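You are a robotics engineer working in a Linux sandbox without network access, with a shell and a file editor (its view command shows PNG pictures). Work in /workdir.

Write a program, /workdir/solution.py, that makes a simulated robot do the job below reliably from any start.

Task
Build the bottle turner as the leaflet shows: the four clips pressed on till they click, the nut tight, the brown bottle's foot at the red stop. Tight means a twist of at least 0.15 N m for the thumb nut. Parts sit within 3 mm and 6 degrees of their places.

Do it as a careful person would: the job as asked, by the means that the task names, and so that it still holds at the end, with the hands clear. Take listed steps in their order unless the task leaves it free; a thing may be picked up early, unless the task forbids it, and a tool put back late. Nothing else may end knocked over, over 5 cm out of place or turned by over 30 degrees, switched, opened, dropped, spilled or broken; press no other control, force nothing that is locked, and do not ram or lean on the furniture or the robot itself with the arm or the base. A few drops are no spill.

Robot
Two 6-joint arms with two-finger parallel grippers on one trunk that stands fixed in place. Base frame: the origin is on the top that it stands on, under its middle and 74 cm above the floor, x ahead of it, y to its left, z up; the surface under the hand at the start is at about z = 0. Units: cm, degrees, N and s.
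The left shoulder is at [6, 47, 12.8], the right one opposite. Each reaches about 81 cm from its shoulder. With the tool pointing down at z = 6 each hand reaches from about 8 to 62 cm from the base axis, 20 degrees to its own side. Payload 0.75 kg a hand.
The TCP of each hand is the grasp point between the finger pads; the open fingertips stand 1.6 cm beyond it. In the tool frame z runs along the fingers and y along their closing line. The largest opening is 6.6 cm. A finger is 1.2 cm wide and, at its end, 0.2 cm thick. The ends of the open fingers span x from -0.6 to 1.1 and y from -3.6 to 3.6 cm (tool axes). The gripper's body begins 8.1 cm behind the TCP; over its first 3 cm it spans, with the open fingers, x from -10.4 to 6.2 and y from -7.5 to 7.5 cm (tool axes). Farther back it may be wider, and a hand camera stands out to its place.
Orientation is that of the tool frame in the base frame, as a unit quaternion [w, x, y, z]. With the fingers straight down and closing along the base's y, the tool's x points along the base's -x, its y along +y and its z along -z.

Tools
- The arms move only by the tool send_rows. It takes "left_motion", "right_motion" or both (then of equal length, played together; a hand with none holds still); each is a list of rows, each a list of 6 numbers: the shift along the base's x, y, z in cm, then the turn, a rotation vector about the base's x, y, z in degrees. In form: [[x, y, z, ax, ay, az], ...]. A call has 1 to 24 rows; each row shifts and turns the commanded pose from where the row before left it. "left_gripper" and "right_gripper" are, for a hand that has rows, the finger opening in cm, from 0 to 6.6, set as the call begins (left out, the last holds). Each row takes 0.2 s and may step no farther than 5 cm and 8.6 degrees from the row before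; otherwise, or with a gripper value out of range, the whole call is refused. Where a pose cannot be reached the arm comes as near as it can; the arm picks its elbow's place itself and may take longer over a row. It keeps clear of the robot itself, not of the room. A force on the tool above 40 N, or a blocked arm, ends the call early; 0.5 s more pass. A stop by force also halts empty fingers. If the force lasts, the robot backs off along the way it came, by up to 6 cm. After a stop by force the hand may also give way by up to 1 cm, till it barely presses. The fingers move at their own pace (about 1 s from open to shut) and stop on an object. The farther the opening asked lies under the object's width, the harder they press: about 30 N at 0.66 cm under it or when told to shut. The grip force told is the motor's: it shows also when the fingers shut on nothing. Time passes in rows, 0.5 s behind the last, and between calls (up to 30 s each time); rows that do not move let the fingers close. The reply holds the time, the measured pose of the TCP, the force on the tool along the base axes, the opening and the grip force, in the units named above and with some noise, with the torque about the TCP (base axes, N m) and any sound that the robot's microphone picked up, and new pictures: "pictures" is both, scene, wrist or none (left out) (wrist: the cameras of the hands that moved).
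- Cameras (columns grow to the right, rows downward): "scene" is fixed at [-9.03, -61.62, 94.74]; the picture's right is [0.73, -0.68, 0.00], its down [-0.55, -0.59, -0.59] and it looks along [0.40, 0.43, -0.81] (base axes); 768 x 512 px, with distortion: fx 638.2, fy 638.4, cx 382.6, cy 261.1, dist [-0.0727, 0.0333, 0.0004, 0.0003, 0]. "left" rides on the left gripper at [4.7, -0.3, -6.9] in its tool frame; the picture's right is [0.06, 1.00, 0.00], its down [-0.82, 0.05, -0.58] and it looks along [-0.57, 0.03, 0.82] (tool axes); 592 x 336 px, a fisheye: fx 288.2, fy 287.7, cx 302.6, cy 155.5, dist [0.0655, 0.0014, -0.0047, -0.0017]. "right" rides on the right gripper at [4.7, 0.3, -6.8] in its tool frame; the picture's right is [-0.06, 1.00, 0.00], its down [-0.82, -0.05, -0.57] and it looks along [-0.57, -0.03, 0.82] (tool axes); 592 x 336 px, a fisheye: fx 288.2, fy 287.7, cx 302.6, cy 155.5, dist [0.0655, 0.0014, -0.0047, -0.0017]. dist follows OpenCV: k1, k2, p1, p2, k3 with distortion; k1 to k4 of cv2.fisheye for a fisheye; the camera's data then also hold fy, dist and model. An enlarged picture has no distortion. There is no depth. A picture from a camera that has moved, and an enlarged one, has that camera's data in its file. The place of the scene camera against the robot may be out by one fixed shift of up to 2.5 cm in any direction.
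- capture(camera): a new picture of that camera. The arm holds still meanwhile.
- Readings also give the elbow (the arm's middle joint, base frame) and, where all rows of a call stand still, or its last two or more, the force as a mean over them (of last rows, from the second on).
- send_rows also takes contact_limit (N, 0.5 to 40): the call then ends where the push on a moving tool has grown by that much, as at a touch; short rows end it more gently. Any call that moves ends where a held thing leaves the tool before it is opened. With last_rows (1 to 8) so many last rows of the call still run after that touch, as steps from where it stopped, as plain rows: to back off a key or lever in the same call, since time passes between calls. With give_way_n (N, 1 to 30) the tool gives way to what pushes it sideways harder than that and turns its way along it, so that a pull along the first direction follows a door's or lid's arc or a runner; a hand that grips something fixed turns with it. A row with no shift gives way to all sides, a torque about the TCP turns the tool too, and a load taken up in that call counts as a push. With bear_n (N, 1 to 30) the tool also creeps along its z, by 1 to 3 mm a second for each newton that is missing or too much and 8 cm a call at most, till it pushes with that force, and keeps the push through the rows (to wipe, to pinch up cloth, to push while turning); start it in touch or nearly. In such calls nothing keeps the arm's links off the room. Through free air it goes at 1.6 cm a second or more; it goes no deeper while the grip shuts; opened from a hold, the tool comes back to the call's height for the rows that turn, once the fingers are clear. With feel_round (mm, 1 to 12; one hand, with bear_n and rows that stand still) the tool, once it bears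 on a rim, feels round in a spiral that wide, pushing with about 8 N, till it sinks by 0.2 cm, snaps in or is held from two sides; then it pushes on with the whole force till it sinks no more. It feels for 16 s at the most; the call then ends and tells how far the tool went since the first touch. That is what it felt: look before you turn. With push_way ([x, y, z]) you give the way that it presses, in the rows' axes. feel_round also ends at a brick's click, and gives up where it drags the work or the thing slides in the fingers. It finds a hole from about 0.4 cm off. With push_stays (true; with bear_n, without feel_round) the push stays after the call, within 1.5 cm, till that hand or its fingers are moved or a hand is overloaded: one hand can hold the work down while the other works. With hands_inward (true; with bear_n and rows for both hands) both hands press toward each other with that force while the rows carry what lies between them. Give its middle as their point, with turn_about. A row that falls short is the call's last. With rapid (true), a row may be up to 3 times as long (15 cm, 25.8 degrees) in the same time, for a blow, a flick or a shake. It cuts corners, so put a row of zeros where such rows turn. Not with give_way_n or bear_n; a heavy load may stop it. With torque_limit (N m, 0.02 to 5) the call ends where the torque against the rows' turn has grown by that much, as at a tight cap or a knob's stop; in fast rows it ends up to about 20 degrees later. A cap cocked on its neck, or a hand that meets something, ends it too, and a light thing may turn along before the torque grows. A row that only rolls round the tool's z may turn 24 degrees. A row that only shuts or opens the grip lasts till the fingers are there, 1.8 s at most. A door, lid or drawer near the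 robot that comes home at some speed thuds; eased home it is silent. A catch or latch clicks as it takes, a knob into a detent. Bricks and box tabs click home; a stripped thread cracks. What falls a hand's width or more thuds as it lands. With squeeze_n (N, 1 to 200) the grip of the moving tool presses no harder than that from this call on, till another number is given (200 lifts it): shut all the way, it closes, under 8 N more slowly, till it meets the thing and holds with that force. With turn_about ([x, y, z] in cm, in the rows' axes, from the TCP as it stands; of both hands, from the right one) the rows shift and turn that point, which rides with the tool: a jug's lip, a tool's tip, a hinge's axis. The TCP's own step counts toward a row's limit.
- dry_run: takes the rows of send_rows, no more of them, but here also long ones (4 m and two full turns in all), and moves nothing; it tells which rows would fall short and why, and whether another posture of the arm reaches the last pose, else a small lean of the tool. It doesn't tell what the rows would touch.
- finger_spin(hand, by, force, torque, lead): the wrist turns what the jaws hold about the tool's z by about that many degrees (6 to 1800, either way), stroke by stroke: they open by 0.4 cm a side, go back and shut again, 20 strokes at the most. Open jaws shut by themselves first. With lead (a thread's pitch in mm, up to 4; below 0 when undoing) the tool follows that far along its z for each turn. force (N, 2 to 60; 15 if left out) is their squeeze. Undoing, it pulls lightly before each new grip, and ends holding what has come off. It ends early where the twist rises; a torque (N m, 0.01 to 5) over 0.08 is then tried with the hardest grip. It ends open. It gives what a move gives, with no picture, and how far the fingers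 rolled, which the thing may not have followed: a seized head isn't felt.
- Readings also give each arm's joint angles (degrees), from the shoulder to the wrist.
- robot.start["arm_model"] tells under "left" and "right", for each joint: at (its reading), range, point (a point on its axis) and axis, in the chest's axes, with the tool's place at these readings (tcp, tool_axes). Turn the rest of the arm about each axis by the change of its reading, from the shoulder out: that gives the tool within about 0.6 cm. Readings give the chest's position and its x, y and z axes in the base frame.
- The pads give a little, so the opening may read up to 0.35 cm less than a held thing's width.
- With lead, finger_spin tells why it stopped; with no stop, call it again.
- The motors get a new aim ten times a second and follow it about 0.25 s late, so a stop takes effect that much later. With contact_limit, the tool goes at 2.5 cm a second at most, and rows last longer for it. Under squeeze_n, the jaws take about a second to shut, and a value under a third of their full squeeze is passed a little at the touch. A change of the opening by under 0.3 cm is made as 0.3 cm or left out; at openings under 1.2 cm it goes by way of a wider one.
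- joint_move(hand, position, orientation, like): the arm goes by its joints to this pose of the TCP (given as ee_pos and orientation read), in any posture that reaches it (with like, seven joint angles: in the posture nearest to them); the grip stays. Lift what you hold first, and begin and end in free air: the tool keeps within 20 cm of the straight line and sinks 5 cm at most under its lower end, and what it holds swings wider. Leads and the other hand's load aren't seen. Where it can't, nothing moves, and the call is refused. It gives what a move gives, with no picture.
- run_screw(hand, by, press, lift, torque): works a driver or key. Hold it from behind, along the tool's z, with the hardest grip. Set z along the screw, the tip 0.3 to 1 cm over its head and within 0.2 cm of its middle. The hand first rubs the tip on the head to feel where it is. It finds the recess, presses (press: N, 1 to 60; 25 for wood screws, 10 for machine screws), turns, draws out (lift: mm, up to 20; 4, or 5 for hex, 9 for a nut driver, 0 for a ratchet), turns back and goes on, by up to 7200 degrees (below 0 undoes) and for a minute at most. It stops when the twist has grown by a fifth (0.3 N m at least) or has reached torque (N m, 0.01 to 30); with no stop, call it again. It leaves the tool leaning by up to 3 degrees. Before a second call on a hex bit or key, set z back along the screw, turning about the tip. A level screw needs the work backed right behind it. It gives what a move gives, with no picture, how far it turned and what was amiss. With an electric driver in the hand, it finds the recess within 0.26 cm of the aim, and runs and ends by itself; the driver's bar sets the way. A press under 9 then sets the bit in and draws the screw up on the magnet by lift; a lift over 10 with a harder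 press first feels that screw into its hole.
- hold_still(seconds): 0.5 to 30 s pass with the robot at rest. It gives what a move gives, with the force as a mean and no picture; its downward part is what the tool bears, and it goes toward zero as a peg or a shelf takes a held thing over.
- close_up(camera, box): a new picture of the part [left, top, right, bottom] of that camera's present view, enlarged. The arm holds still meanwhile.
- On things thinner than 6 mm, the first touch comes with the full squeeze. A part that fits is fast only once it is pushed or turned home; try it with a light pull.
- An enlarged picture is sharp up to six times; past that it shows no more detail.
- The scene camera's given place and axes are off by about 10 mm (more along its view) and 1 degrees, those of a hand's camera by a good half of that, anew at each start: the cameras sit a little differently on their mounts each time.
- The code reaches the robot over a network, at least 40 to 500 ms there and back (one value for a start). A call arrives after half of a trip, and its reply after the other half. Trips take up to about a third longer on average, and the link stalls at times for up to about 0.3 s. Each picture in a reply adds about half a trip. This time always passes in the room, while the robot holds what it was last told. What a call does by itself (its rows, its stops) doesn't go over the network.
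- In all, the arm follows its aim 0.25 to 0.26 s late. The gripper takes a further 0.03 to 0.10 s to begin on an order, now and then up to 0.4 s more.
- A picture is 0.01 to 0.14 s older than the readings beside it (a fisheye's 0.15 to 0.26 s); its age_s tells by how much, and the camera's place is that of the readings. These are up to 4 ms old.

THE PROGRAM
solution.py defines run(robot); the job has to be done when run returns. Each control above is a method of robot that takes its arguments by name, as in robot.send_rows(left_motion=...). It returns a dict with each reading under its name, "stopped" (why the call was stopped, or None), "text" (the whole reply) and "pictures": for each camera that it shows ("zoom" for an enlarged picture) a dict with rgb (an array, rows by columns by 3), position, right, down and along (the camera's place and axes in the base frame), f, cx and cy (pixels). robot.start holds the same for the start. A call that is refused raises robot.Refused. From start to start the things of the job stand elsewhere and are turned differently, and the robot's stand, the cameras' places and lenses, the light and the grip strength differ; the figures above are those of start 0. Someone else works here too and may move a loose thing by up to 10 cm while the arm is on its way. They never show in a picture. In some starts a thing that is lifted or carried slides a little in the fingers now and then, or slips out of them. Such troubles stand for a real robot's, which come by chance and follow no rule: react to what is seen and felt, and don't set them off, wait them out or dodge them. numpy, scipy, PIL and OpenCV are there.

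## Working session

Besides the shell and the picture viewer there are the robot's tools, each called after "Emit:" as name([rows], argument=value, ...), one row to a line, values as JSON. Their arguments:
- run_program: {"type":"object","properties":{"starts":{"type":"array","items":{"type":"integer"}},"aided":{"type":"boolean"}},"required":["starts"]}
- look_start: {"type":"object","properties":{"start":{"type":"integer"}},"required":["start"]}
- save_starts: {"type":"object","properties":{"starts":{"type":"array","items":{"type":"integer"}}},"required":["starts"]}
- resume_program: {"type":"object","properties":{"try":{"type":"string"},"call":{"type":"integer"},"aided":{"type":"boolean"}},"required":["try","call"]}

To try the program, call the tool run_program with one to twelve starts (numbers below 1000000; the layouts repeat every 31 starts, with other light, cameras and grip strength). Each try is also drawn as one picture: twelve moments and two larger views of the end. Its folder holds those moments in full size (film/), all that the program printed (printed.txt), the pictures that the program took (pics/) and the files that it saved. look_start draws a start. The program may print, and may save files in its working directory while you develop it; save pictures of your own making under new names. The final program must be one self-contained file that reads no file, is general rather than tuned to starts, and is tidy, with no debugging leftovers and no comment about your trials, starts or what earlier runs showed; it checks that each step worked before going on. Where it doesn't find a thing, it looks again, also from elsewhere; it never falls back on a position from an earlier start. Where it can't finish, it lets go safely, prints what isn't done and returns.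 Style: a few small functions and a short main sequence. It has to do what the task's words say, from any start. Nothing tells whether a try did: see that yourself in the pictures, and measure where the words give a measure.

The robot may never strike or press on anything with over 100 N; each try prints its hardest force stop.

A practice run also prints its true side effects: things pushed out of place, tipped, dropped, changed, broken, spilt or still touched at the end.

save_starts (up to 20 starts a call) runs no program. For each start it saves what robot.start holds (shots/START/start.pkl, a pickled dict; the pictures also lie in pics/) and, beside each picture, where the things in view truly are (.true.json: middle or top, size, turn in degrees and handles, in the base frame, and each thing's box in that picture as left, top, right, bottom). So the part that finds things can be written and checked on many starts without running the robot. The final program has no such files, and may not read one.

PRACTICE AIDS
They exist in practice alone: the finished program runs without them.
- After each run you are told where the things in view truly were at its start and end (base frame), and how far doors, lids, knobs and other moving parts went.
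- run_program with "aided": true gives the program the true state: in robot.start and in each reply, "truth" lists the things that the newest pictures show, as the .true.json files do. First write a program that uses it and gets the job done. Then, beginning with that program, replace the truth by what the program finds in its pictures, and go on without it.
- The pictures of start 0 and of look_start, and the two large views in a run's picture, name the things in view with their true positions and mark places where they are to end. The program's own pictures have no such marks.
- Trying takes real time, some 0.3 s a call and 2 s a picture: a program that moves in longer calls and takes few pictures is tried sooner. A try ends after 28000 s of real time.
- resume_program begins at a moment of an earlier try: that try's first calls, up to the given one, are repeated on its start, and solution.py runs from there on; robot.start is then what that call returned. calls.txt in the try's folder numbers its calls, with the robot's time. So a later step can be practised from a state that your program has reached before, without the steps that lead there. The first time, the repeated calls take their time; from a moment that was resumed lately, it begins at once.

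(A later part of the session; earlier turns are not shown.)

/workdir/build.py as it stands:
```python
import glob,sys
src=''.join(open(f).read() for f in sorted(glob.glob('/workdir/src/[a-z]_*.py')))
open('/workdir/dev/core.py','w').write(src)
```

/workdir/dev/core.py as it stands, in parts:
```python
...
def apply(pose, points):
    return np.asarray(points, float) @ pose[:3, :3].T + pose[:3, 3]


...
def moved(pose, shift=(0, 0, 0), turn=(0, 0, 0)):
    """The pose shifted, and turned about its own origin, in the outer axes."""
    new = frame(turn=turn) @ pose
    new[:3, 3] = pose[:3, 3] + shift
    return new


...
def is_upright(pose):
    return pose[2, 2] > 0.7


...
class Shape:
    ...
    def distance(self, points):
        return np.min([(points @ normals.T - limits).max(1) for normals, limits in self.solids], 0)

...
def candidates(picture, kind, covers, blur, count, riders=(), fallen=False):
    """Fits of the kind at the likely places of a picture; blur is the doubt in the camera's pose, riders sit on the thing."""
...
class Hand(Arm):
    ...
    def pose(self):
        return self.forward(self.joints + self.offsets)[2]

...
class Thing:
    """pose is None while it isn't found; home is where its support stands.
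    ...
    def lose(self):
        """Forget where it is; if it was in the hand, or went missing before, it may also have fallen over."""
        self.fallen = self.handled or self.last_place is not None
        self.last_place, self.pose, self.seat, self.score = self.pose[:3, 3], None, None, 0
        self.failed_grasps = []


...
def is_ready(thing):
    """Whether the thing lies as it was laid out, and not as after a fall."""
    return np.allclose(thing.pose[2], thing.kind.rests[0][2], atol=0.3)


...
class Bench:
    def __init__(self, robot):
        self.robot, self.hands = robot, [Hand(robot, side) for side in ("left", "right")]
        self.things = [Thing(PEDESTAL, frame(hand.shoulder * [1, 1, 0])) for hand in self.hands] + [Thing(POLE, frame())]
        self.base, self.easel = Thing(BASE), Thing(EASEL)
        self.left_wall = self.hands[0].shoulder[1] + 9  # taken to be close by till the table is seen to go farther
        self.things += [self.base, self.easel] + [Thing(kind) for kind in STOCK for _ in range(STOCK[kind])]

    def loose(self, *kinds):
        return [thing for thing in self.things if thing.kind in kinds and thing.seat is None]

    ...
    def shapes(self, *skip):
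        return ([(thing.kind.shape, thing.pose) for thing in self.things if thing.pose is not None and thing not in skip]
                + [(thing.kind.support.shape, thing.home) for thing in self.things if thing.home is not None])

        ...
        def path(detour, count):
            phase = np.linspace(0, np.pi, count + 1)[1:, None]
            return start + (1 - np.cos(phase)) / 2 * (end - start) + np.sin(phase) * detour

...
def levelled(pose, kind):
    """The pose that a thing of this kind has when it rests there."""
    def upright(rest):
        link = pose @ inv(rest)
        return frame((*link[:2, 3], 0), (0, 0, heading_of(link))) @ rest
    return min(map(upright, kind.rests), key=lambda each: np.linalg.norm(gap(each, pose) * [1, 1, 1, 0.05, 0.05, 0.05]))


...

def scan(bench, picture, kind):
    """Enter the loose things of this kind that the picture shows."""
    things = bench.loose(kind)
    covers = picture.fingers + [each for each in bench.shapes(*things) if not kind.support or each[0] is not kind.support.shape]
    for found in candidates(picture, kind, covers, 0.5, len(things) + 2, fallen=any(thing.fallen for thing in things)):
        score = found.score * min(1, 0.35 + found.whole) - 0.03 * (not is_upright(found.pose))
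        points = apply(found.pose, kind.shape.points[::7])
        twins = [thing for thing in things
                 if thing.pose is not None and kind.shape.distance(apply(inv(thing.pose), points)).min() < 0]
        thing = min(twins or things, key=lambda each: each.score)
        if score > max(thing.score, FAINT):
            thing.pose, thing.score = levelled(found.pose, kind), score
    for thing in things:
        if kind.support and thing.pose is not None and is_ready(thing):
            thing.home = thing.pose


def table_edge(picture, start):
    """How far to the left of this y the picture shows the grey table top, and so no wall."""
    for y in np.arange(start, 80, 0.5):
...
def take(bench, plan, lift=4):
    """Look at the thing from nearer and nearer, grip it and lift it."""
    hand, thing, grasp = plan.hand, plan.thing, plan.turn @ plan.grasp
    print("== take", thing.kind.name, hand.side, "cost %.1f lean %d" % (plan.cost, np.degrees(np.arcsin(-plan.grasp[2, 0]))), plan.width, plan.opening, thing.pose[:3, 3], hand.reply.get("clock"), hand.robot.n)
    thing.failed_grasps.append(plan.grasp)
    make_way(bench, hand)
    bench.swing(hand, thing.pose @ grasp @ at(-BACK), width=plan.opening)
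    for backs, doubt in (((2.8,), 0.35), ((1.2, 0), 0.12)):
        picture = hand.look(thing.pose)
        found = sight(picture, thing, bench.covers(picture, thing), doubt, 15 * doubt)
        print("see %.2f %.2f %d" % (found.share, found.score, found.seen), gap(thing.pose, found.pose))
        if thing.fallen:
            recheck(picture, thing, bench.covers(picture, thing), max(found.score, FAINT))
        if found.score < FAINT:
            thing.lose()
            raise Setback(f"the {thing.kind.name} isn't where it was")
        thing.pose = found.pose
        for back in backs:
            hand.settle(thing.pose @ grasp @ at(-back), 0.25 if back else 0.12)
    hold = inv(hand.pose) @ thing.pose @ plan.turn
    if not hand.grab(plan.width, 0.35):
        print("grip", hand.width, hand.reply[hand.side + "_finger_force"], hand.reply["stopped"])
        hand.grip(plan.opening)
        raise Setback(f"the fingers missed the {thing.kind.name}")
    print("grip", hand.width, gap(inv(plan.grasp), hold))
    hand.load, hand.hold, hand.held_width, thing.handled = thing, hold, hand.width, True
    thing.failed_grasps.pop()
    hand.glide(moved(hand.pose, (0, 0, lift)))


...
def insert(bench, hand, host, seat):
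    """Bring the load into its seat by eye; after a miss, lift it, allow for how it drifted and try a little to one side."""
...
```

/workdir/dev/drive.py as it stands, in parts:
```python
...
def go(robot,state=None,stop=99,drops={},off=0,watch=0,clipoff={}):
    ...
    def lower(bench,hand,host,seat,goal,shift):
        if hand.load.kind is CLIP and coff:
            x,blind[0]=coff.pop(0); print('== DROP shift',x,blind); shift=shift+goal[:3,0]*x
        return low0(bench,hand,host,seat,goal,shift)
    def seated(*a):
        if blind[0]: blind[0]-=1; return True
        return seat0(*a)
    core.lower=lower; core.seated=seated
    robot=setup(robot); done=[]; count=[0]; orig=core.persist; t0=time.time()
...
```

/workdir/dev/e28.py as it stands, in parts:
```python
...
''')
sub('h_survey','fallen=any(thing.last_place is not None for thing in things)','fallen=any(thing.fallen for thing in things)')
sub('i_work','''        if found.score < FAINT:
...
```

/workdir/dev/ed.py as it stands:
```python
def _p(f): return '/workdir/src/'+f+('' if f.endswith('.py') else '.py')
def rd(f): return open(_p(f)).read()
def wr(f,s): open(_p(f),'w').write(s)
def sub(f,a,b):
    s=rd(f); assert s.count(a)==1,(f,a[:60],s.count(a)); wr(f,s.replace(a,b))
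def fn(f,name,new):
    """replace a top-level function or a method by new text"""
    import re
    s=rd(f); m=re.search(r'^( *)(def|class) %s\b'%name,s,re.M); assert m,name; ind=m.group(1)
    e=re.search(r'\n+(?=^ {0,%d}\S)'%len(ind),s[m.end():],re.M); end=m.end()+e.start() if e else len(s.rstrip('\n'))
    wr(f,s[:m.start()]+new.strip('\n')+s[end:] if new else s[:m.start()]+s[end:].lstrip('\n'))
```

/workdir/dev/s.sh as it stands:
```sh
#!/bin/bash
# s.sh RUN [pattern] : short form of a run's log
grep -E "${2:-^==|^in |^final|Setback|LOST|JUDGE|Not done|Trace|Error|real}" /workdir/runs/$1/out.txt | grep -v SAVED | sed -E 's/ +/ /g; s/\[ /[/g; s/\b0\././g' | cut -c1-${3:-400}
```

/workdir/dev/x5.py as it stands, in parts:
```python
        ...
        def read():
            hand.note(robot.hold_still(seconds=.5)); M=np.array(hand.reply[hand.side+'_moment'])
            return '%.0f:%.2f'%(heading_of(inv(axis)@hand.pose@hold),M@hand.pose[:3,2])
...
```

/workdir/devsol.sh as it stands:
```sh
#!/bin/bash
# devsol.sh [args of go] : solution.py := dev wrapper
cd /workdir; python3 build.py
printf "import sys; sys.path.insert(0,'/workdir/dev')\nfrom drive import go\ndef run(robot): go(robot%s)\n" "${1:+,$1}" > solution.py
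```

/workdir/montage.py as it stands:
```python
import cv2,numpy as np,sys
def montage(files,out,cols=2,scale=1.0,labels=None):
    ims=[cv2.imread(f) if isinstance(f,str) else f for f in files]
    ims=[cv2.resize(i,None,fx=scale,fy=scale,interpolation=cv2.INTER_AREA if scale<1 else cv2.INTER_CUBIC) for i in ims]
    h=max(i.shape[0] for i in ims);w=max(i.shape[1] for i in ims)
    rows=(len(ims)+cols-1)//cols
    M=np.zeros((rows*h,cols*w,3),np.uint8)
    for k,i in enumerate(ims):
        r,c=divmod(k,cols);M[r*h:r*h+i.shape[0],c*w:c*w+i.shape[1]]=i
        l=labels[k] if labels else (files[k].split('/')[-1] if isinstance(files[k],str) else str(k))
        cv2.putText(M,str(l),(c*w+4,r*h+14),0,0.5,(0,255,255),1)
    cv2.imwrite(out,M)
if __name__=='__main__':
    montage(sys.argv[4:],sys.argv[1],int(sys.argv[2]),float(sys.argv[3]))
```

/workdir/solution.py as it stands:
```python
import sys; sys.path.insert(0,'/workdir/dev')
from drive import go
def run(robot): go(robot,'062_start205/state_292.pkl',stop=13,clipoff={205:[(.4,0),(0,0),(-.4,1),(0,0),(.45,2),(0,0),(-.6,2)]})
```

Emit:
resume_program(try="062_start205", call=292, aided=true)

```text
start 205: the program ran to its end; ended at 694 s after 181 calls; force stops 0; side effects: none; picture: runs/063_start205/film.png
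truly, at the start (base frame, cm): turner base middle [30.7, 3.3, 2.3], turned -84.0 degrees; bearing block middle [35.7, 40.1, 2.5], turned -118.0 degrees; bearing block middle [38.3, 30.3, 2.5], turned -125.0 degrees; bearing block middle [19.1, 34.8, 2.5], turned -83.0 degrees; bearing block middle [31.7, 29.6, 2.5], turned -78.0 degrees; roller middle [46.3, 38.7, 2.3], turned -103.0 degrees; roller middle [52.5, 37.3, 2.3], turned -103.0 degrees; small brown bottle middle [47.3, -36.6, 3.7], turned -94.0 degrees; stop peg middle [37.0, -21.5, 4.7], turned 90.0 degrees; hopper post middle [36.9, -28.2, 7.2], turned -90.0 degrees; hopper arm middle [26.1, -37.1, 0.6], turned 170.0 degrees; sand hopper middle [36.9, -36.0, 3.7], turned 90.0 degrees; catch pan middle [29.3, -21.7, 1.5], turned -98.0 degrees; bearing clip middle [28.7, 44.3, 0.7], turned -68.0 degrees; bearing clip middle [17.5, 28.1, 0.7], turned -81.0 degrees; bearing clip middle [14.3, 32.7, 0.7], turned -70.0 degrees
truly, at the end (base frame, cm): turner base middle [30.7, 3.3, 2.3], turned -84.0 degrees; bearing block middle [26.5, -0.5, 3.7], turned 96.0 degrees; bearing block middle [24.9, 16.2, 3.7], turned 96.0 degrees; bearing block middle [30.1, 16.7, 3.7], turned -84.0 degrees; bearing block middle [31.7, -0.1, 3.7], turned -84.0 degrees; roller middle [30.9, 8.4, 5.4], turned 95.0 degrees; roller middle [25.6, 7.8, 5.4], turned 96.0 degrees; small brown bottle middle [47.3, -36.6, 3.7], turned -94.0 degrees; stop peg middle [27.7, 14.0, 5.4], turned -172.0 degrees; hopper post middle [36.9, -28.2, 7.2], turned -90.0 degrees; hopper arm middle [26.1, -37.1, 0.6], turned 170.0 degrees; sand hopper middle [36.9, -36.0, 3.7], turned 90.0 degrees; catch pan middle [29.3, -21.7, 1.5], turned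 -98.0 degrees; bearing clip middle [26.5, -0.5, 6.0], turned -84.0 degrees; bearing clip middle [24.9, 16.2, 6.0], turned -83.0 degrees; bearing clip middle [31.7, -0.1, 6.0], turned 95.0 degrees
```

```bash
cd /workdir; dev/s.sh 063_start205 "^== |^final|Setback|snap|touch|^in " | cut -c1-150
```

```text
== take clip left cost 1.8 lean 12 2.9 4.5 [17.33 27.98 . ] 429.8 292
== insert clip effort 1.4 302
== DROP shift .4 [0]
in [-.1 .01 .09 -.37 -.2 -.94] [. . .]
final .66 .59 229 [.02 -.01 .03 -1.26 -.45 1.95] .61 
== press left cost 1.9 lean 18 322
 touch [.32 .01 .12 .1 -.63 -.34]
 press 22 [-. .01 -.19] [.48 .16 -.26] [-1.1, 6.1, 16.5] heard: snap
== take clip left cost 2.0 lean 12 2.9 4.5 [33.67 25.22 . ] 489.5 335
== insert clip effort 1.6 344
== DROP shift 0 [0]
in [-.05 -.02 .12 -.56 -.17 -.7 ] [. . .]
final .74 .61 234 [-.08 -.03 .03 -1.36 -.49 -.06] .61 
== press left cost 1.9 lean 18 362
 touch [.04 .04 .1 .11 -.26 .22]
 press 22 [-.01 .03 -.17] [.55 .4 -.3 ] [-3.7, 3.8, 13.1] heard: snap
== take clip left cost .9 lean 0 2.9 4.5 [28.54 44.14 . ] 542.0 375
== insert clip effort .8 384
== DROP shift -.4 [1]
in [-.15 .01 -. -.05 -.47 -.18] [. . .]
final .93 .70 170 [.01 .03 -.16 .4 -.31 .35] .71 
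== press right cost .9 lean 6 404
 touch [.05 .02 . -.08 .18 -.01]
 press 22 [-.01 -.09 -.15] [-.49 .31 .1 ] [-4.2, -7.6, 12.0] heard: snap
== take clip left cost 1.9 lean -12 2.9 4.5 [14.11 32.64 . ] 588.0 420
== insert clip effort 1.4 431
== DROP shift 0 [0]
in [-.04 .03 .19 -.09 .63 .18] [. . .]
final .45 .48 198 [-.02 -.03 -.13 2.09 -.47 .16] .50 
== press right cost .9 lean 6 451
 touch [-.12 .01 .08 .14 .23 -.11]
 press 27 [.01 .15 -.14] [-.66 .48 -.03] [-7.9, -13.1, 14.0] heard: snap
```

```bash
cd /workdir/dev; python3 - <<'E'
s=open('drive.py').read()
s=s.replace("""shift=shift+goal[:3,0]*x
        return low0(bench,hand,host,seat,goal,shift)
""","""shift=shift+goal[:3,0]*x
        else: x=0
        sink0=core.sink; core.sink=lambda h,g,*a: sink0(h,moved(goal,shift) if x else g,*a)
        try: return low0(bench,hand,host,seat,goal,shift)
        finally: core.sink=sink0
""")
open('drive.py','w').write(s)
E
cd ..; ./devsol.sh "'062_start205/state_292.pkl',stop=13,clipoff={205:[(.45,0),(0,0),(-.45,1),(0,0),(.45,2),(0,0),(-.6,2)]}"
```

```text
(no output)
```

Emit:
resume_program(try="062_start205", call=292, aided=true)

```text
start 205: the program ran to its end; ended at 1755 s after 568 calls; force stops 0; side effects: none; picture: runs/064_start205/film.png
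truly, at the start (base frame, cm): turner base middle [30.7, 3.3, 2.3], turned -84.0 degrees; bearing block middle [35.7, 40.1, 2.5], turned -118.0 degrees; bearing block middle [38.3, 30.3, 2.5], turned -125.0 degrees; bearing block middle [19.1, 34.8, 2.5], turned -83.0 degrees; bearing block middle [31.7, 29.6, 2.5], turned -78.0 degrees; roller middle [46.3, 38.7, 2.3], turned -103.0 degrees; roller middle [52.5, 37.3, 2.3], turned -103.0 degrees; small brown bottle middle [47.3, -36.6, 3.7], turned -94.0 degrees; stop peg middle [37.0, -21.5, 4.7], turned 90.0 degrees; hopper post middle [36.9, -28.2, 7.2], turned -90.0 degrees; hopper arm middle [26.1, -37.1, 0.6], turned 170.0 degrees; sand hopper middle [36.9, -36.0, 3.7], turned 90.0 degrees; catch pan middle [29.3, -21.7, 1.5], turned -98.0 degrees; bearing clip middle [28.7, 44.3, 0.7], turned -68.0 degrees; bearing clip middle [17.5, 28.1, 0.7], turned -81.0 degrees; bearing clip middle [14.3, 32.7, 0.7], turned -70.0 degrees
truly, at the end (base frame, cm): turner base middle [30.7, 3.3, 2.3], turned -84.0 degrees; bearing block middle [26.5, -0.6, 3.7], turned 95.0 degrees; bearing block middle [24.9, 16.1, 3.7], turned 96.0 degrees; bearing block middle [30.0, 16.7, 3.7], turned -85.0 degrees; bearing block middle [31.7, -0.1, 3.7], turned -84.0 degrees; roller middle [30.8, 8.2, 5.4], turned 96.0 degrees; roller middle [25.6, 7.7, 5.4], turned 96.0 degrees; small brown bottle middle [47.3, -36.6, 3.7], turned -94.0 degrees; stop peg middle [27.7, 14.0, 5.4], turned -172.0 degrees; hopper post middle [36.9, -28.2, 7.2], turned -90.0 degrees; hopper arm middle [26.1, -37.1, 0.6], turned 170.0 degrees; sand hopper middle [36.9, -36.0, 3.7], turned 90.0 degrees; catch pan middle [29.3, -21.7, 1.5], turned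 -98.0 degrees; bearing clip middle [26.5, -2.0, 3.1], turned 107.0 degrees; bearing clip middle [24.9, 16.1, 6.0], turned -84.0 degrees; bearing clip middle [30.0, 16.7, 6.0], turned 95.0 degrees
```

```bash
cd /workdir; dev/s.sh 064_start205 "^== |^final|Setback|snap|touch|^in " | cut -c1-150
```

```text
== take clip left cost 1.8 lean 12 2.9 4.5 [17.33 27.98 . ] 429.8 292
== insert clip effort 1.3 302
== DROP shift .45 [0]
in [.7 .03 .59 -.45 -.94 -.46] [. . .]
== DROP shift 0 [0]
in [-.08 .02 .11 .12 -.72 -.19] [.05 -.3 . ]
final .69 .59 233 [-.03 . .02 -.8 -.53 .75] .58 
== press left cost 1.9 lean 18 333
 touch [.19 .07 .11 .1 -.28 .23]
 press 27 [-.11 .05 -.16] [.63 .3 -.45] [-2.1, 7.2, 16.7] heard: snap
== take clip left cost 2.0 lean 12 2.9 4.5 [33.67 25.22 . ] 500.6 347
== insert clip effort 1.7 356
== DROP shift -.45 [1]
in [-.73 -.05 .03 -.49 -.18 -.22] [. . .]
final .09 .22 237 [-.22 .02 -.1 3.41 -.31 .88] .39 [-2.34 -.39 .48 7.19 -19.95 .67]
final .22 .29 184 [.09 -.04 .03 1.69 -.13 -.99] .48 [-.81 .14 -.24 1.67 -29.96 -1.05]
Setback: the clip didn't stay in its place.
== take clip left cost 2.1 lean 12 2.9 4.5 [30.01 17.49 5.15] 541.8 378
Setback: the clip isn't where it was.
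== take clip left cost 2.4 lean -12 2.9 4.5 [13.99 32.86 . ] 745.4 443
== insert clip effort 1.8 453
== DROP shift 0 [0]
in [.1 .04 .05 -.26 -.14 -.23] [. . .]
final .33 .46 219 [.01 -. -.15 2.21 .03 -.26] .45 
== press left cost 1.9 lean 18 473
 touch [.12 -.01 .1 -.04 -.57 -.37]
 press 27 [-.05 .08 -.13] [.61 .64 -.35] [-3.7, 6.4, 16.0] heard: snap
== take clip left cost 3.7 lean -54 1.4 3.9 [28.48 44.28 1.4 ] 827.5 488
== set down clip [24. 27. 1.45]
 sink 0 [-.07 .49 .07 -.05 .02 -.15] [.3, -.6, 4.5] heard: snap
 sink 0 [-.14 .11 .16 -.23 .13 -.18] [-.4, -1.4, 7.1] heard: snap
== take clip left cost 2.9 lean -30 1.4 3.0 [24. 27. 1.45] 879.1 507
== set down clip [32. 27. .]
 sink 0 [.08 .04 .5 .13 -.05 -.18] [.4, -.2, 4.5] heard: snap
 sink 0 [.06 -.05 .19 .13 -.01 -.02] [1.1, 1.7, 4.6] heard: snap
== take clip left cost .8 lean 0 2.9 4.5 [32. 27. .] 922.4 527
== insert clip effort .6 538
Setback: the clip can't be brought to its place as it is held.
== insert clip effort inf 543
== set down clip [16. 9. .]
Setback: the clip needs another grip.
== take clip left cost .8 lean 0 2.9 4.5 [16. 9. .] 961.8 553
== insert clip effort .7 563
== DROP shift .45 [2]
in [.6 .03 .32 -.08 -.57 -.38] [. . .]
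final .20 .17 227 [.19 .1 .09 .24 .04 -1.24] .21 [-.06 -.26 .01 -12.6 .53 4.37]
final .05 .27 145 [-.2 -.14 -.06 -7.17 . -1.77] .30 [-.24 -.21 .05 -10.35 .29 -3.06]
Setback: the clip didn't stay in its place.
== take clip right cost .8 lean 0 2.9 4.5 [45.74 -62.82 . ] 1176.9 651
Setback: the clip isn't where it was.
== take clip right cost .8 lean 0 2.9 4.5 [45.69 -62.83 . ] 1358.6 716
Setback: the clip isn't where it was.
== take clip right cost 1.1 lean 0 2.9 4.5 [45.76 -62.82 . ] 1539.4 781
Setback: the clip lies otherwise than it seemed.
== take clip right cost 1.0 lean 0 2.9 4.5 [43.59 -63.15 . ] 1553.0 785
Setback: the clip isn't where it was.
== take clip right cost .9 lean 0 2.9 4.5 [45.65 -62.85 . ] 1733.7 852
Setback: the clip isn't where it was.
```

```bash
cd /workdir; cat solution.py; ls runs | tail -3; cat src/e_find.py; dev/s.sh 064_start205 "^scan|^== take|Setback|Not done" | tail -42 | cut -c1-120
```

```text
import sys; sys.path.insert(0,'/workdir/dev')
from drive import go
def run(robot): go(robot,'062_start205/state_292.pkl',stop=13,clipoff={205:[(.45,0),(0,0),(-.45,1),(0,0),(.45,2),(0,0),(-.6,2)]})
062_start301
063_start205
064_start205


# ---------------------------------------------------------------- finding things


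def colour_cast(data):
    """The camera's tint on the grey table: the commonest tint that is near grey."""
    red, green, blue = cv2.split(np.log(cv2.GaussianBlur(np.asarray(data["rgb"], np.float32), (0, 0), 2) + 6))
    tints = np.dstack([red - green, blue - green])[:len(green) // 2][green[:len(green) // 2] > 4.3]
    cast = np.median(tints[tints[:, 0] - tints[:, 1] < np.percentile(tints[:, 0] - tints[:, 1], 60)], 0)
    for _ in range(3):
        cast = np.median(tints[np.linalg.norm(tints - cast, axis=1) < 0.08], 0)
    return cast


def candidates(picture, kind, covers, blur, count, riders=(), fallen=False):
    """Fits of the kind at the likely places of a picture; blur is the doubt in the camera's pose, riders sit on the thing."""
    for rest in kind.rests[:None if fallen else 1]:
        points = apply(rest, kind.shape.points[np.isin(kind.shape.colour, [kind.colour, "lit " + kind.colour])])
        low, high = np.percentile(points, [1, 99], axis=0)
        size, middle = high - low, (high + low) / 2
        heights = middle[2] + (np.linspace(-0.25, 0.4, 4) * size[2] if size[2] > 2 * max(size[:2]) else np.zeros(1))
        for x, y, heading in places(picture, kind.colour, size[:2], heights, covers, count):
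            step, doubt = (180, 4) if max(size[:2]) > 4 else (45, 14)
            guesses = [frame((x, y, 0)) @ about_z(heading + turn) @ frame(-middle * [1, 1, 0]) @ rest
                       for turn in range(0, kind.symmetry if is_upright(rest) else 360, step)]
            fits = []
            for guess in guesses:
                cov = spread(guess, frame(guess[:3, 3]), (0.5, 0.5, 0.1), (0.1, 0.1, doubt))
                own = [(kind.support.shape, guess)] if kind.support and rest is kind.rests[0] else []
                own += [(rider.kind.shape, guess @ rider.seat) for rider in riders]
                fits.append(fit(picture, kind.shape, guess, cov + spread(guess, picture.pose, 0.2 * blur, blur), covers + own))
            yield max(fits, key=lambda found: found.score)
scan right 67.47 [48, 56]
== take clip right cost .8 lean 0 2.9 4.5 [45.69 -62.83 . ] 1358.6 716
Setback: the clip isn't where it was.
scan right 67.47 [48, 0]
scan right 67.47 [48, 44]
scan left 67.47 [48, 44]
scan right 67.47 [48, 44]
scan left 67.47 [48, 44]
scan right 67.47 [48, 49]
scan left 67.47 [48, 49]
scan right 67.47 [48, 49]
scan left 67.47 [48, 49]
scan right 67.47 [48, 49]
scan left 67.47 [48, 49]
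scan right 67.47 [48, 49]
scan left 67.47 [48, 49]
scan right 67.47 [58, 49]
scan left 67.47 [58, 49]
scan right 67.47 [58, 49]
== take clip right cost 1.1 lean 0 2.9 4.5 [45.76 -62.82 . ] 1539.4 781
Setback: the clip lies otherwise than it seemed.
== take clip right cost 1.0 lean 0 2.9 4.5 [43.59 -63.15 . ] 1553.0 785
Setback: the clip isn't where it was.
scan right 67.47 [58, 0]
scan right 67.47 [58, 0]
scan left 67.47 [58, 0]
scan right 67.47 [58, 0]
scan left 67.47 [58, 0]
scan right 67.47 [58, 0]
scan left 67.47 [58, 43]
scan right 67.47 [58, 43]
scan left 67.47 [58, 43]
scan right 67.47 [58, 43]
scan left 67.47 [58, 43]
scan right 67.47 [58, 49]
scan left 67.47 [58, 49]
scan right 67.47 [58, 51]
scan left 67.47 [58, 51]
scan right 67.47 [58, 51]
== take clip right cost .9 lean 0 2.9 4.5 [45.65 -62.85 . ] 1733.7 852
Setback: the clip isn't where it was.
Not done: the clip isn't where it was. Still to fit: bottle, hopper, hopper post, hopper arm, thumb nut, catch pan, clip
```

```bash
cd /workdir; cat dev/pm.py; ls runs/064_start205/pics | tail -5; sed -n 1,60p src/b_vision.py
```

```text
"""pm.py RUN first last [cols] [scale]: montage of pics/ by number"""
import sys,glob,cv2,os
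from montage import montage
run,a,b=sys.argv[1],int(sys.argv[2]),int(sys.argv[3]); cols=int(sys.argv[4]) if len(sys.argv)>4 else 4
fs=[f for f in sorted(glob.glob('/workdir/runs/%s/pics/*.png'%run),key=lambda f:int(os.path.basename(f).split('_')[0])) if a<=int(os.path.basename(f).split('_')[0])<=b]
montage([cv2.imread(f) for f in fs],'/workdir/tmp/m.png',min(len(fs),cols),float(sys.argv[5]) if len(sys.argv)>5 else min(1,2.8/min(len(fs),cols)),[os.path.basename(f)[:-9] for f in fs])
918_zoom.png
921_zoom.json
921_zoom.png
926_scene.json
926_scene.png


# ---------------------------------------------------------------- fitting shapes to pictures


def ramp(x, low, high):
    return np.clip((x - low) / (high - low), 0, 1)


TABLE = (4, 64), (-62, 62)  # the stretch of x and y that is searched

# How much a pixel looks like each material, from a = log red/green, b = log blue/green, v = log green.
COLOURS = {
    "green": lambda a, b, v: ramp(a, -0.03, -0.22) * ramp(b, 0.15, 0) * ramp(v, 5.45, 5.3),
    "orange": lambda a, b, v: ramp(a, 0.15, 0.45) * ramp(b, -0.25, -0.45),
    "red": lambda a, b, v: ramp(a, 0.5, 0.85) * ramp(b, -0.65, -0.45),
    "brown": lambda a, b, v: ramp(a + 0.25 * b, 0.15, 0.35),
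    "lit brown": lambda a, b, v: ramp(a + 0.25 * b, 0, 0.3) - 1.2 * np.maximum(v, 4.4),
    "glass": lambda a, b, v: 0.8 * ramp(a, 0.05, 0.45) + 0.7 * ramp(v, 5.2, 4.3),
    "blue": lambda a, b, v: ramp(b, 0.1, 0.3),
    "lit blue": lambda a, b, v: 2 * v + ramp(b, 0.1, 0.3),
    "yellow": lambda a, b, v: ramp(b + 0.8 * a, -0.35, -0.7),
    "lit yellow": lambda a, b, v: ramp(b, -0.15, -0.55),
    "wood": lambda a, b, v: ramp(b, -0.1, -0.3) * ramp(a, -0.25, -0.15) * ramp(v, 3.8, 4.4),
    "lit wood": lambda a, b, v: 2.5 * v + 1.5 * ramp(b, -0.05, -0.25),
    "black": lambda a, b, v: ramp(v, 5.1, 4.3) * ramp(np.hypot(a - 0.05, b + 0.05), 0.6, 0.2),
    "white": lambda a, b, v: 4 * cv2.dilate(v, np.ones((3, 3))),
    "grey": lambda a, b, v: ramp(a - b, 0.2, 0.1),
    "paper": lambda a, b, v: 4 * v + 2 * b,
}


def sample(image, pixels):
    flat = pixels.reshape(len(pixels), -1, 2).astype(np.float32)
    values = cv2.remap(image, flat, None, cv2.INTER_LINEAR, borderMode=cv2.BORDER_REPLICATE)
    return values.reshape(pixels.shape[:-1] + image.shape[2:])


class Picture:
    """An enlarged (pinhole) picture, its camera's pose and its colour cast."""

    def __init__(self, data, pose, cast):
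        self.image = cv2.GaussianBlur(np.asarray(data["rgb"], np.float32), (0, 0), 0.7)
        self.focal, self.centre, self.pose = data["f"], np.array([data["cx"], data["cy"]]), pose
        red, green, blue = cv2.split(np.log(self.image + 6))
        self.tints = red - green - np.float32(cast[0]), blue - green - np.float32(cast[1]), green
        self.maps, self.data, self.cast = {}, data, cast

    def likeness(self, colour, blur=0):
        if (colour, blur) not in self.maps:
            self.maps[colour, blur] = (cv2.GaussianBlur(self.likeness(colour), (0, 0), blur) if blur
                                       else COLOURS[colour](*self.tints).astype(np.float32))
        return self.maps[colour, blur]

    def project(self, points):
        local = apply(inv(self.pose), points)
        return local[..., :2] / np.maximum(local[..., 2:], 1e-3) * self.focal + self.centre

    def shows(self, points, covers=()):
        """Which points lie in the picture and behind none of the (shape, pose) covers."""
```

```bash
cd /workdir/dev; ls ../runs/064_start205/pics/*.png | sed 's/.*\///' | awk -F_ '$1>=570 && $1<=665' | tr '\n' ' '; python3 - <<'E'
import glob,os,cv2,sys
sys.path.insert(0,'/workdir')
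from montage import montage
fs=[f for f in sorted(glob.glob('/workdir/runs/064_start205/pics/*.png')) if 574<=int(os.path.basename(f).split('_')[0])<=657]
fs=fs[:4]+fs[-2:]
montage([cv2.imread(f) for f in fs],'/workdir/tmp/m.png',3,.8,[os.path.basename(f)[:-9] for f in fs])
E
```

```text
576_zoom.png 584_zoom.png 586_zoom.png 596_zoom.png 600_zoom.png 611_zoom.png 613_zoom.png 621_zoom.png 623_zoom.png 625_zoom.png 634_zoom.png 637_zoom.png 640_zoom.png 647_zoom.png 651_zoom.png 656_zoom.png 659_zoom.png 662_zoom.png 665_zoom.png 
```

View /workdir/tmp/m.png

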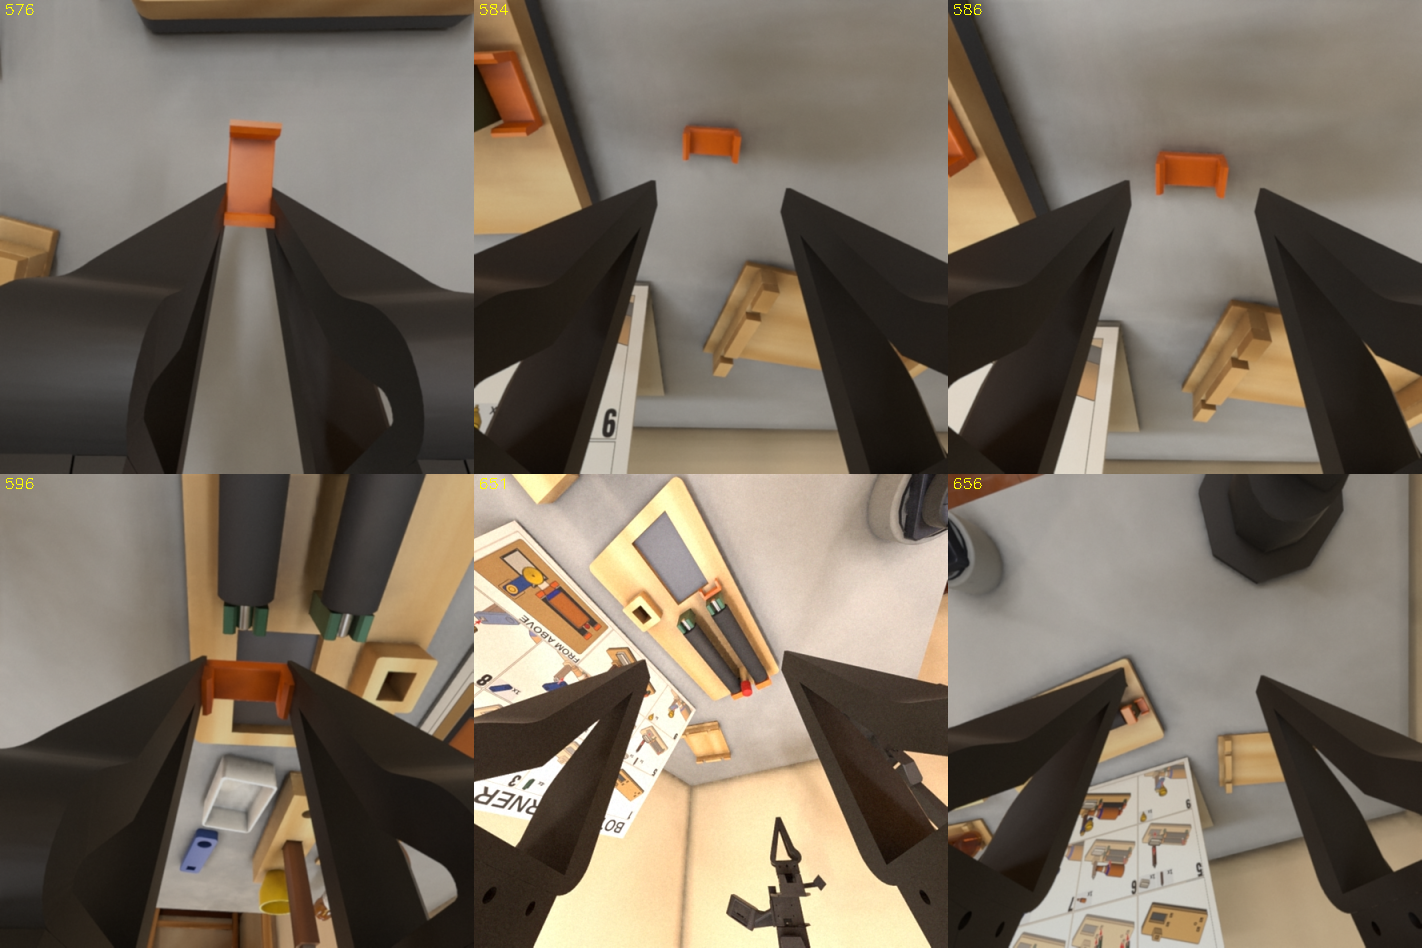

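```bash
cd /workdir/dev; cat > c14.py <<'E'
import glob,re
for f in sorted(glob.glob('../runs/0[3-6]*/out.txt')):
    L=open(f).read().splitlines()
    for i,l in enumerate(L):
        if l.startswith('LOST'):
            prev=[x for x in L[:i] if x.startswith('== ') and 'SAVED' not in x][-2:]
            if any('DROP' in x or 'FELL' in x for x in prev): continue
            tk=[x for x in L[:i] if x.startswith('== take')]
            print(f.split('/')[2],re.sub(' +',' ',l)[:48],'| after',prev[-1].split()[1] if prev else '','| from',re.sub(' +',' ',re.findall(r'\[.*?\]',tk[-1])[0]) if tk else '')
E
python3 c14.py; ls -d ../runs/0[3-6]*/out.txt | wc -l; grep -n "^== take clip left cost 3.7" -B22 ../runs/064_start205/out.txt | grep -E "scan|take" | cut -c1-100 | head; sed -n '/^def places/,/^def /p' ../src/b_vision.py
```

```text
038_start72 LOST roller [40.35 37.85 6.49] stopped in row 6  | after take | from [40.56 37.62 2.3 ]
038_start88 LOST roller [53.64 39.05 6.44] stopped in row 6  | after take | from [53.36 38.97 2.3 ]
043_start101 LOST thumb nut [ 30.74 -47.47 4.19] stopped in r | after take | from [ 30.29 -47.37 0. ]
046_start119 LOST roller [53.67 39.21 6.49] stopped in row 6  | after take | from [53.53 38.93 2.3 ]
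046_start121 LOST roller [52.61 33.59 17.94] stopped in row 6 | after insert | from [53.2 36.68 2.3 ]
054_start144 LOST thumb nut [ 14.83 -31.66 3.69] stopped in r | after take | from [ 14.71 -31.47 0. ]
055_start148 LOST hopper arm [ 24.49 -52.58 3.98] stopped in  | after take | from [ 24.72 -52.79 0.6 ]
055_start168 LOST roller [29.55 12.95 11.5 ] None  | after insert | from [51.18 36.84 2.3 ]
062_start300 LOST hopper arm [ 25.88 -48.06 4.52] stopped in  | after take | from [ 25.87 -47.92 0.6 ]
121
174:== take clip left cost 3.7 lean -54 1.4 3.9 [28.48 44.28  1.4 ] 827.5 488
def places(picture, colour, size, heights, covers, count):
    """Likely (x, y, heading) of a patch of this colour and size on level planes, the best first."""
    cell = 0.25 if max(size) < 6 or colour == "white" else 0.5
    xs, ys = np.arange(*TABLE[0], cell), np.arange(*TABLE[1], cell)
    image, plan = picture.likeness(colour), 0
    if colour == "white":
        image = ramp(image - picture.likeness(colour, 4), 0.03, 0.3)
    for height in heights:
        plane = np.stack(np.meshgrid(xs, ys, [height], indexing="ij"), -1)[:, :, 0]
        seen = picture.shows(plane[::4, ::4].reshape(-1, 3), covers).reshape(-1, len(ys[::4]))
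        plan += sample(image, picture.project(plane)).clip(0, 1) * cv2.resize(np.float32(seen), plane.shape[1::-1]) / len(heights)
    reach = int((np.hypot(*size) / 2 + 1.5) / cell)
    offsets = np.stack(np.meshgrid(*[np.arange(-reach, reach + 1) * cell] * 2, [0], indexing="ij"), -1)[:, :, 0]
    headings = range(0, 180, 10) if max(size) > 4 else [0]
    scores = []
    for heading in headings:
        out = (abs(apply(about_z(-heading), offsets)[..., :2]) - np.array(size) / 2).max(-1)
        inside = (out <= 0) & ((out > -0.4) | (colour != "white"))
        around = (out > 0.5) & (out < 1.5) | (out < -1) & (colour == "white")
        scores.append(cv2.filter2D(plan, -1, inside / inside.sum() - 0.7 * around / around.sum()))
    score, found = np.max(scores, 0), []
    while len(found) < count and score.max() > 0.15:
        i, j = np.unravel_index(score.argmax(), score.shape)
        found.append((xs[i], ys[j], headings[np.argmax([s[i, j] for s in scores])]))
        score[np.linalg.norm(plane[..., :2] - found[-1][:2], axis=2) < max(2.2, max(size) / 5)] = 0
    return found
```

```bash
cd /workdir; grep -B14 -A22 "^LOST" runs/055_start168/out.txt | sed -E 's/ +/ /g' | cut -c1-130; echo; grep -B6 -A8 "^LOST" runs/046_start121/out.txt | sed -E 's/ +/ /g' | cut -c1-130
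```

```text
held 0.84 0.84 846 [ 0. -0. -0. -0.01 0.3 -0. ] 
base 0.98 0.97 0.25 0.06 [-0.01 -0.02 -0. -0.18 0.21 0.02]
in [ 0.06 0.12 -0.02 0.48 0.06 -0.07]
base 0.98 0.98 0.42 0.05 [ 0.06 -0.01 -0.01 -0.18 0.25 -0.03]
final 0.96 0.97 701 [ 0.05 0.08 -0.02 0.39 -0.01 -0.01] 0.97 
== SAVED 231 8 mount 386.9 347.6
== take roller left cost 0.4 lean 0 2.8 4.4 [51.18 36.84 2.3 ] 386.9 231
see 0.99 0.99 691 [ 0.08 0.05 -0.21 -0.15 -0. 0.03]
 settle 1 [ 0.05 0.03 -0.18]
see 1.00 0.99 788 [-0.04 0.02 -0.01 -0.09 0.03 0. ]
 settle 1 [ 0.05 0.05 -0.03]
 settle 1 [-0.01 0.03 -0.01]
grip 2.66 [-0.03 0.01 0.01 0.24 -0.15 -0.02]
== insert roller effort 0.1 241
LOST roller [29.55 12.95 11.5 ] None 
Setback: the roller slipped out of the fingers.
scan left 66.50999999999999 [0]
scan left 66.50999999999999 [52]
scan left 66.50999999999999 [83]
Setback: no roller is found within reach.
scan left 66.50999999999999 [87]
== take roller left cost 0.4 lean 0 2.8 4.4 [51.43 36.95 2.3 ] 441.9 257
see 1.00 0.99 700 [-0.24 0.01 -0.25 -0.17 0.06 0.01]
 settle 1 [ 0. 0.08 -0.19]
see 1.00 0.99 788 [-0.01 0.02 0.02 -0.09 0.01 -0. ]
 settle 1 [-0.03 0.04 0.01]
 settle 1 [ 0.02 -0.05 -0.06]
grip 2.66 [ 0.05 -0.02 0.06 -0.05 0.11 -0.12]
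== insert roller effort 0.1 267
held 0.84 0.83 848 [ 0. 0.02 -0.15 -0.04 0.06 -0.05] 
base 1.00 1.00 0.20 0.11 [-0.06 -0.02 -0.02 -0.13 0.19 -0.02]
 hover [ 0.13 0.01 3.97 -0.03 -0.17 -0.08]
held 0.83 0.83 849 [ 0.01 0. 0. -0.01 -0.04 -0. ] 
base 1.00 1.00 0.18 0.07 [ 0.01 0.02 -0.02 -0.17 0.25 0.02]
 hover [ 0.09 0.02 3.37 -0.17 -0.02 -0.14]
held 0.84 0.84 849 [ 0. -0. -0. -0.01 -0. 0. ] 
base 1.00 1.00 0.18 0.06 [ 0.02 -0.01 -0.01 -0.15 0.22 -0. ]

 settle 1 [ 0.06 -0.13 -0.12]
see 1.00 0.99 748 [-0.01 0.02 0.07 -0.05 0.04 -0.04]
 settle 1 [ 0.04 -0.07 0. ]
 settle 1 [ 0.01 -0.03 -0.04]
grip 2.68 [ 0.02 -0.02 0.04 0.05 -0.06 -0. ]
== insert roller effort 0.0 249
LOST roller [52.61 33.59 17.94] stopped in row 6 (left hand): the held thing left the tool; the commanded pose is now the measured
Setback: the roller slipped out of the fingers.
scan 0 left 66.5 [85]
== take roller left cost 0.2 lean 0 2.8 4.4 [55.42 34.82 2.3 ] 418.3 256
see 0.74 0.68 674 [-0.47 -0.07 0.83 -0.09 0.06 -1.36]
 settle 1 [-0.02 0.14 -0.05]
see 0.76 0.72 743 [-0.12 -0.23 0.21 -0.59 0.35 0.05]
 settle 1 [0.14 0.07 0.05]
 settle 1 [0.06 0.07 0.02]
```

```bash
cd /workdir/dev; cat > /tmp/e2.py <<'E'
import sys; sys.path.insert(0,'/workdir/dev')
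from ed import *
fn('h_survey','scan','''
def scan(bench, picture, kind):
    """Enter the loose things of this kind that the picture shows; only one that fell may lie another way up."""
    things = bench.loose(kind)
    covers = picture.fingers + [each for each in bench.shapes(*things) if not kind.support or each[0] is not kind.support.shape]
    for found in candidates(picture, kind, covers, 0.5, len(things) + 2, fallen=any(thing.fallen for thing in things)):
        seen, points = Thing(kind, levelled(found.pose, kind)), apply(found.pose, kind.shape.points[::7])
        score = found.score * min(1, 0.35 + found.whole) - 0.03 * (not is_upright(found.pose))
        score -= 0.12 * any(np.linalg.norm(seen.pose[:3, 3] - blank) < 2.5 for blank in bench.blanks)
        twins = [thing for thing in things
                 if thing.pose is not None and kind.shape.distance(apply(inv(thing.pose), points)).min() < 0]
        thing = min((thing for thing in twins or things if thing.fallen or is_ready(seen)),
                    key=lambda each: each.score, default=None)
        if thing and score > max(thing.score, FAINT):
            thing.pose, thing.score = seen.pose, score
    for thing in things:
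        if kind.support and thing.pose is not None and is_ready(thing):
            thing.home = thing.pose
''')
sub('g_bench','''        self.things += [self.base''','''        self.blanks = []  # places where a close look showed nothing
        self.things += [self.base''')
sub('i_work','''        if found.score < FAINT:
            thing.lose()
''','''        if found.score < FAINT:
            bench.blanks.append(thing.pose[:3, 3])
            thing.lose()
''')
E
python3 /tmp/e2.py; cd ..; ./devsol.sh "stop=13,drops={302:{9:'lift',11:'lie'},303:{9:'lie',10:'lift'},304:{9:'lie',12:'lie'},305:{9:'lift',10:'lift',3:'lift'},306:{10:'lie',11:'lie'},307:{9:'lift',11:'lift',2:'lie'}}"
```

```text
(no output)
```

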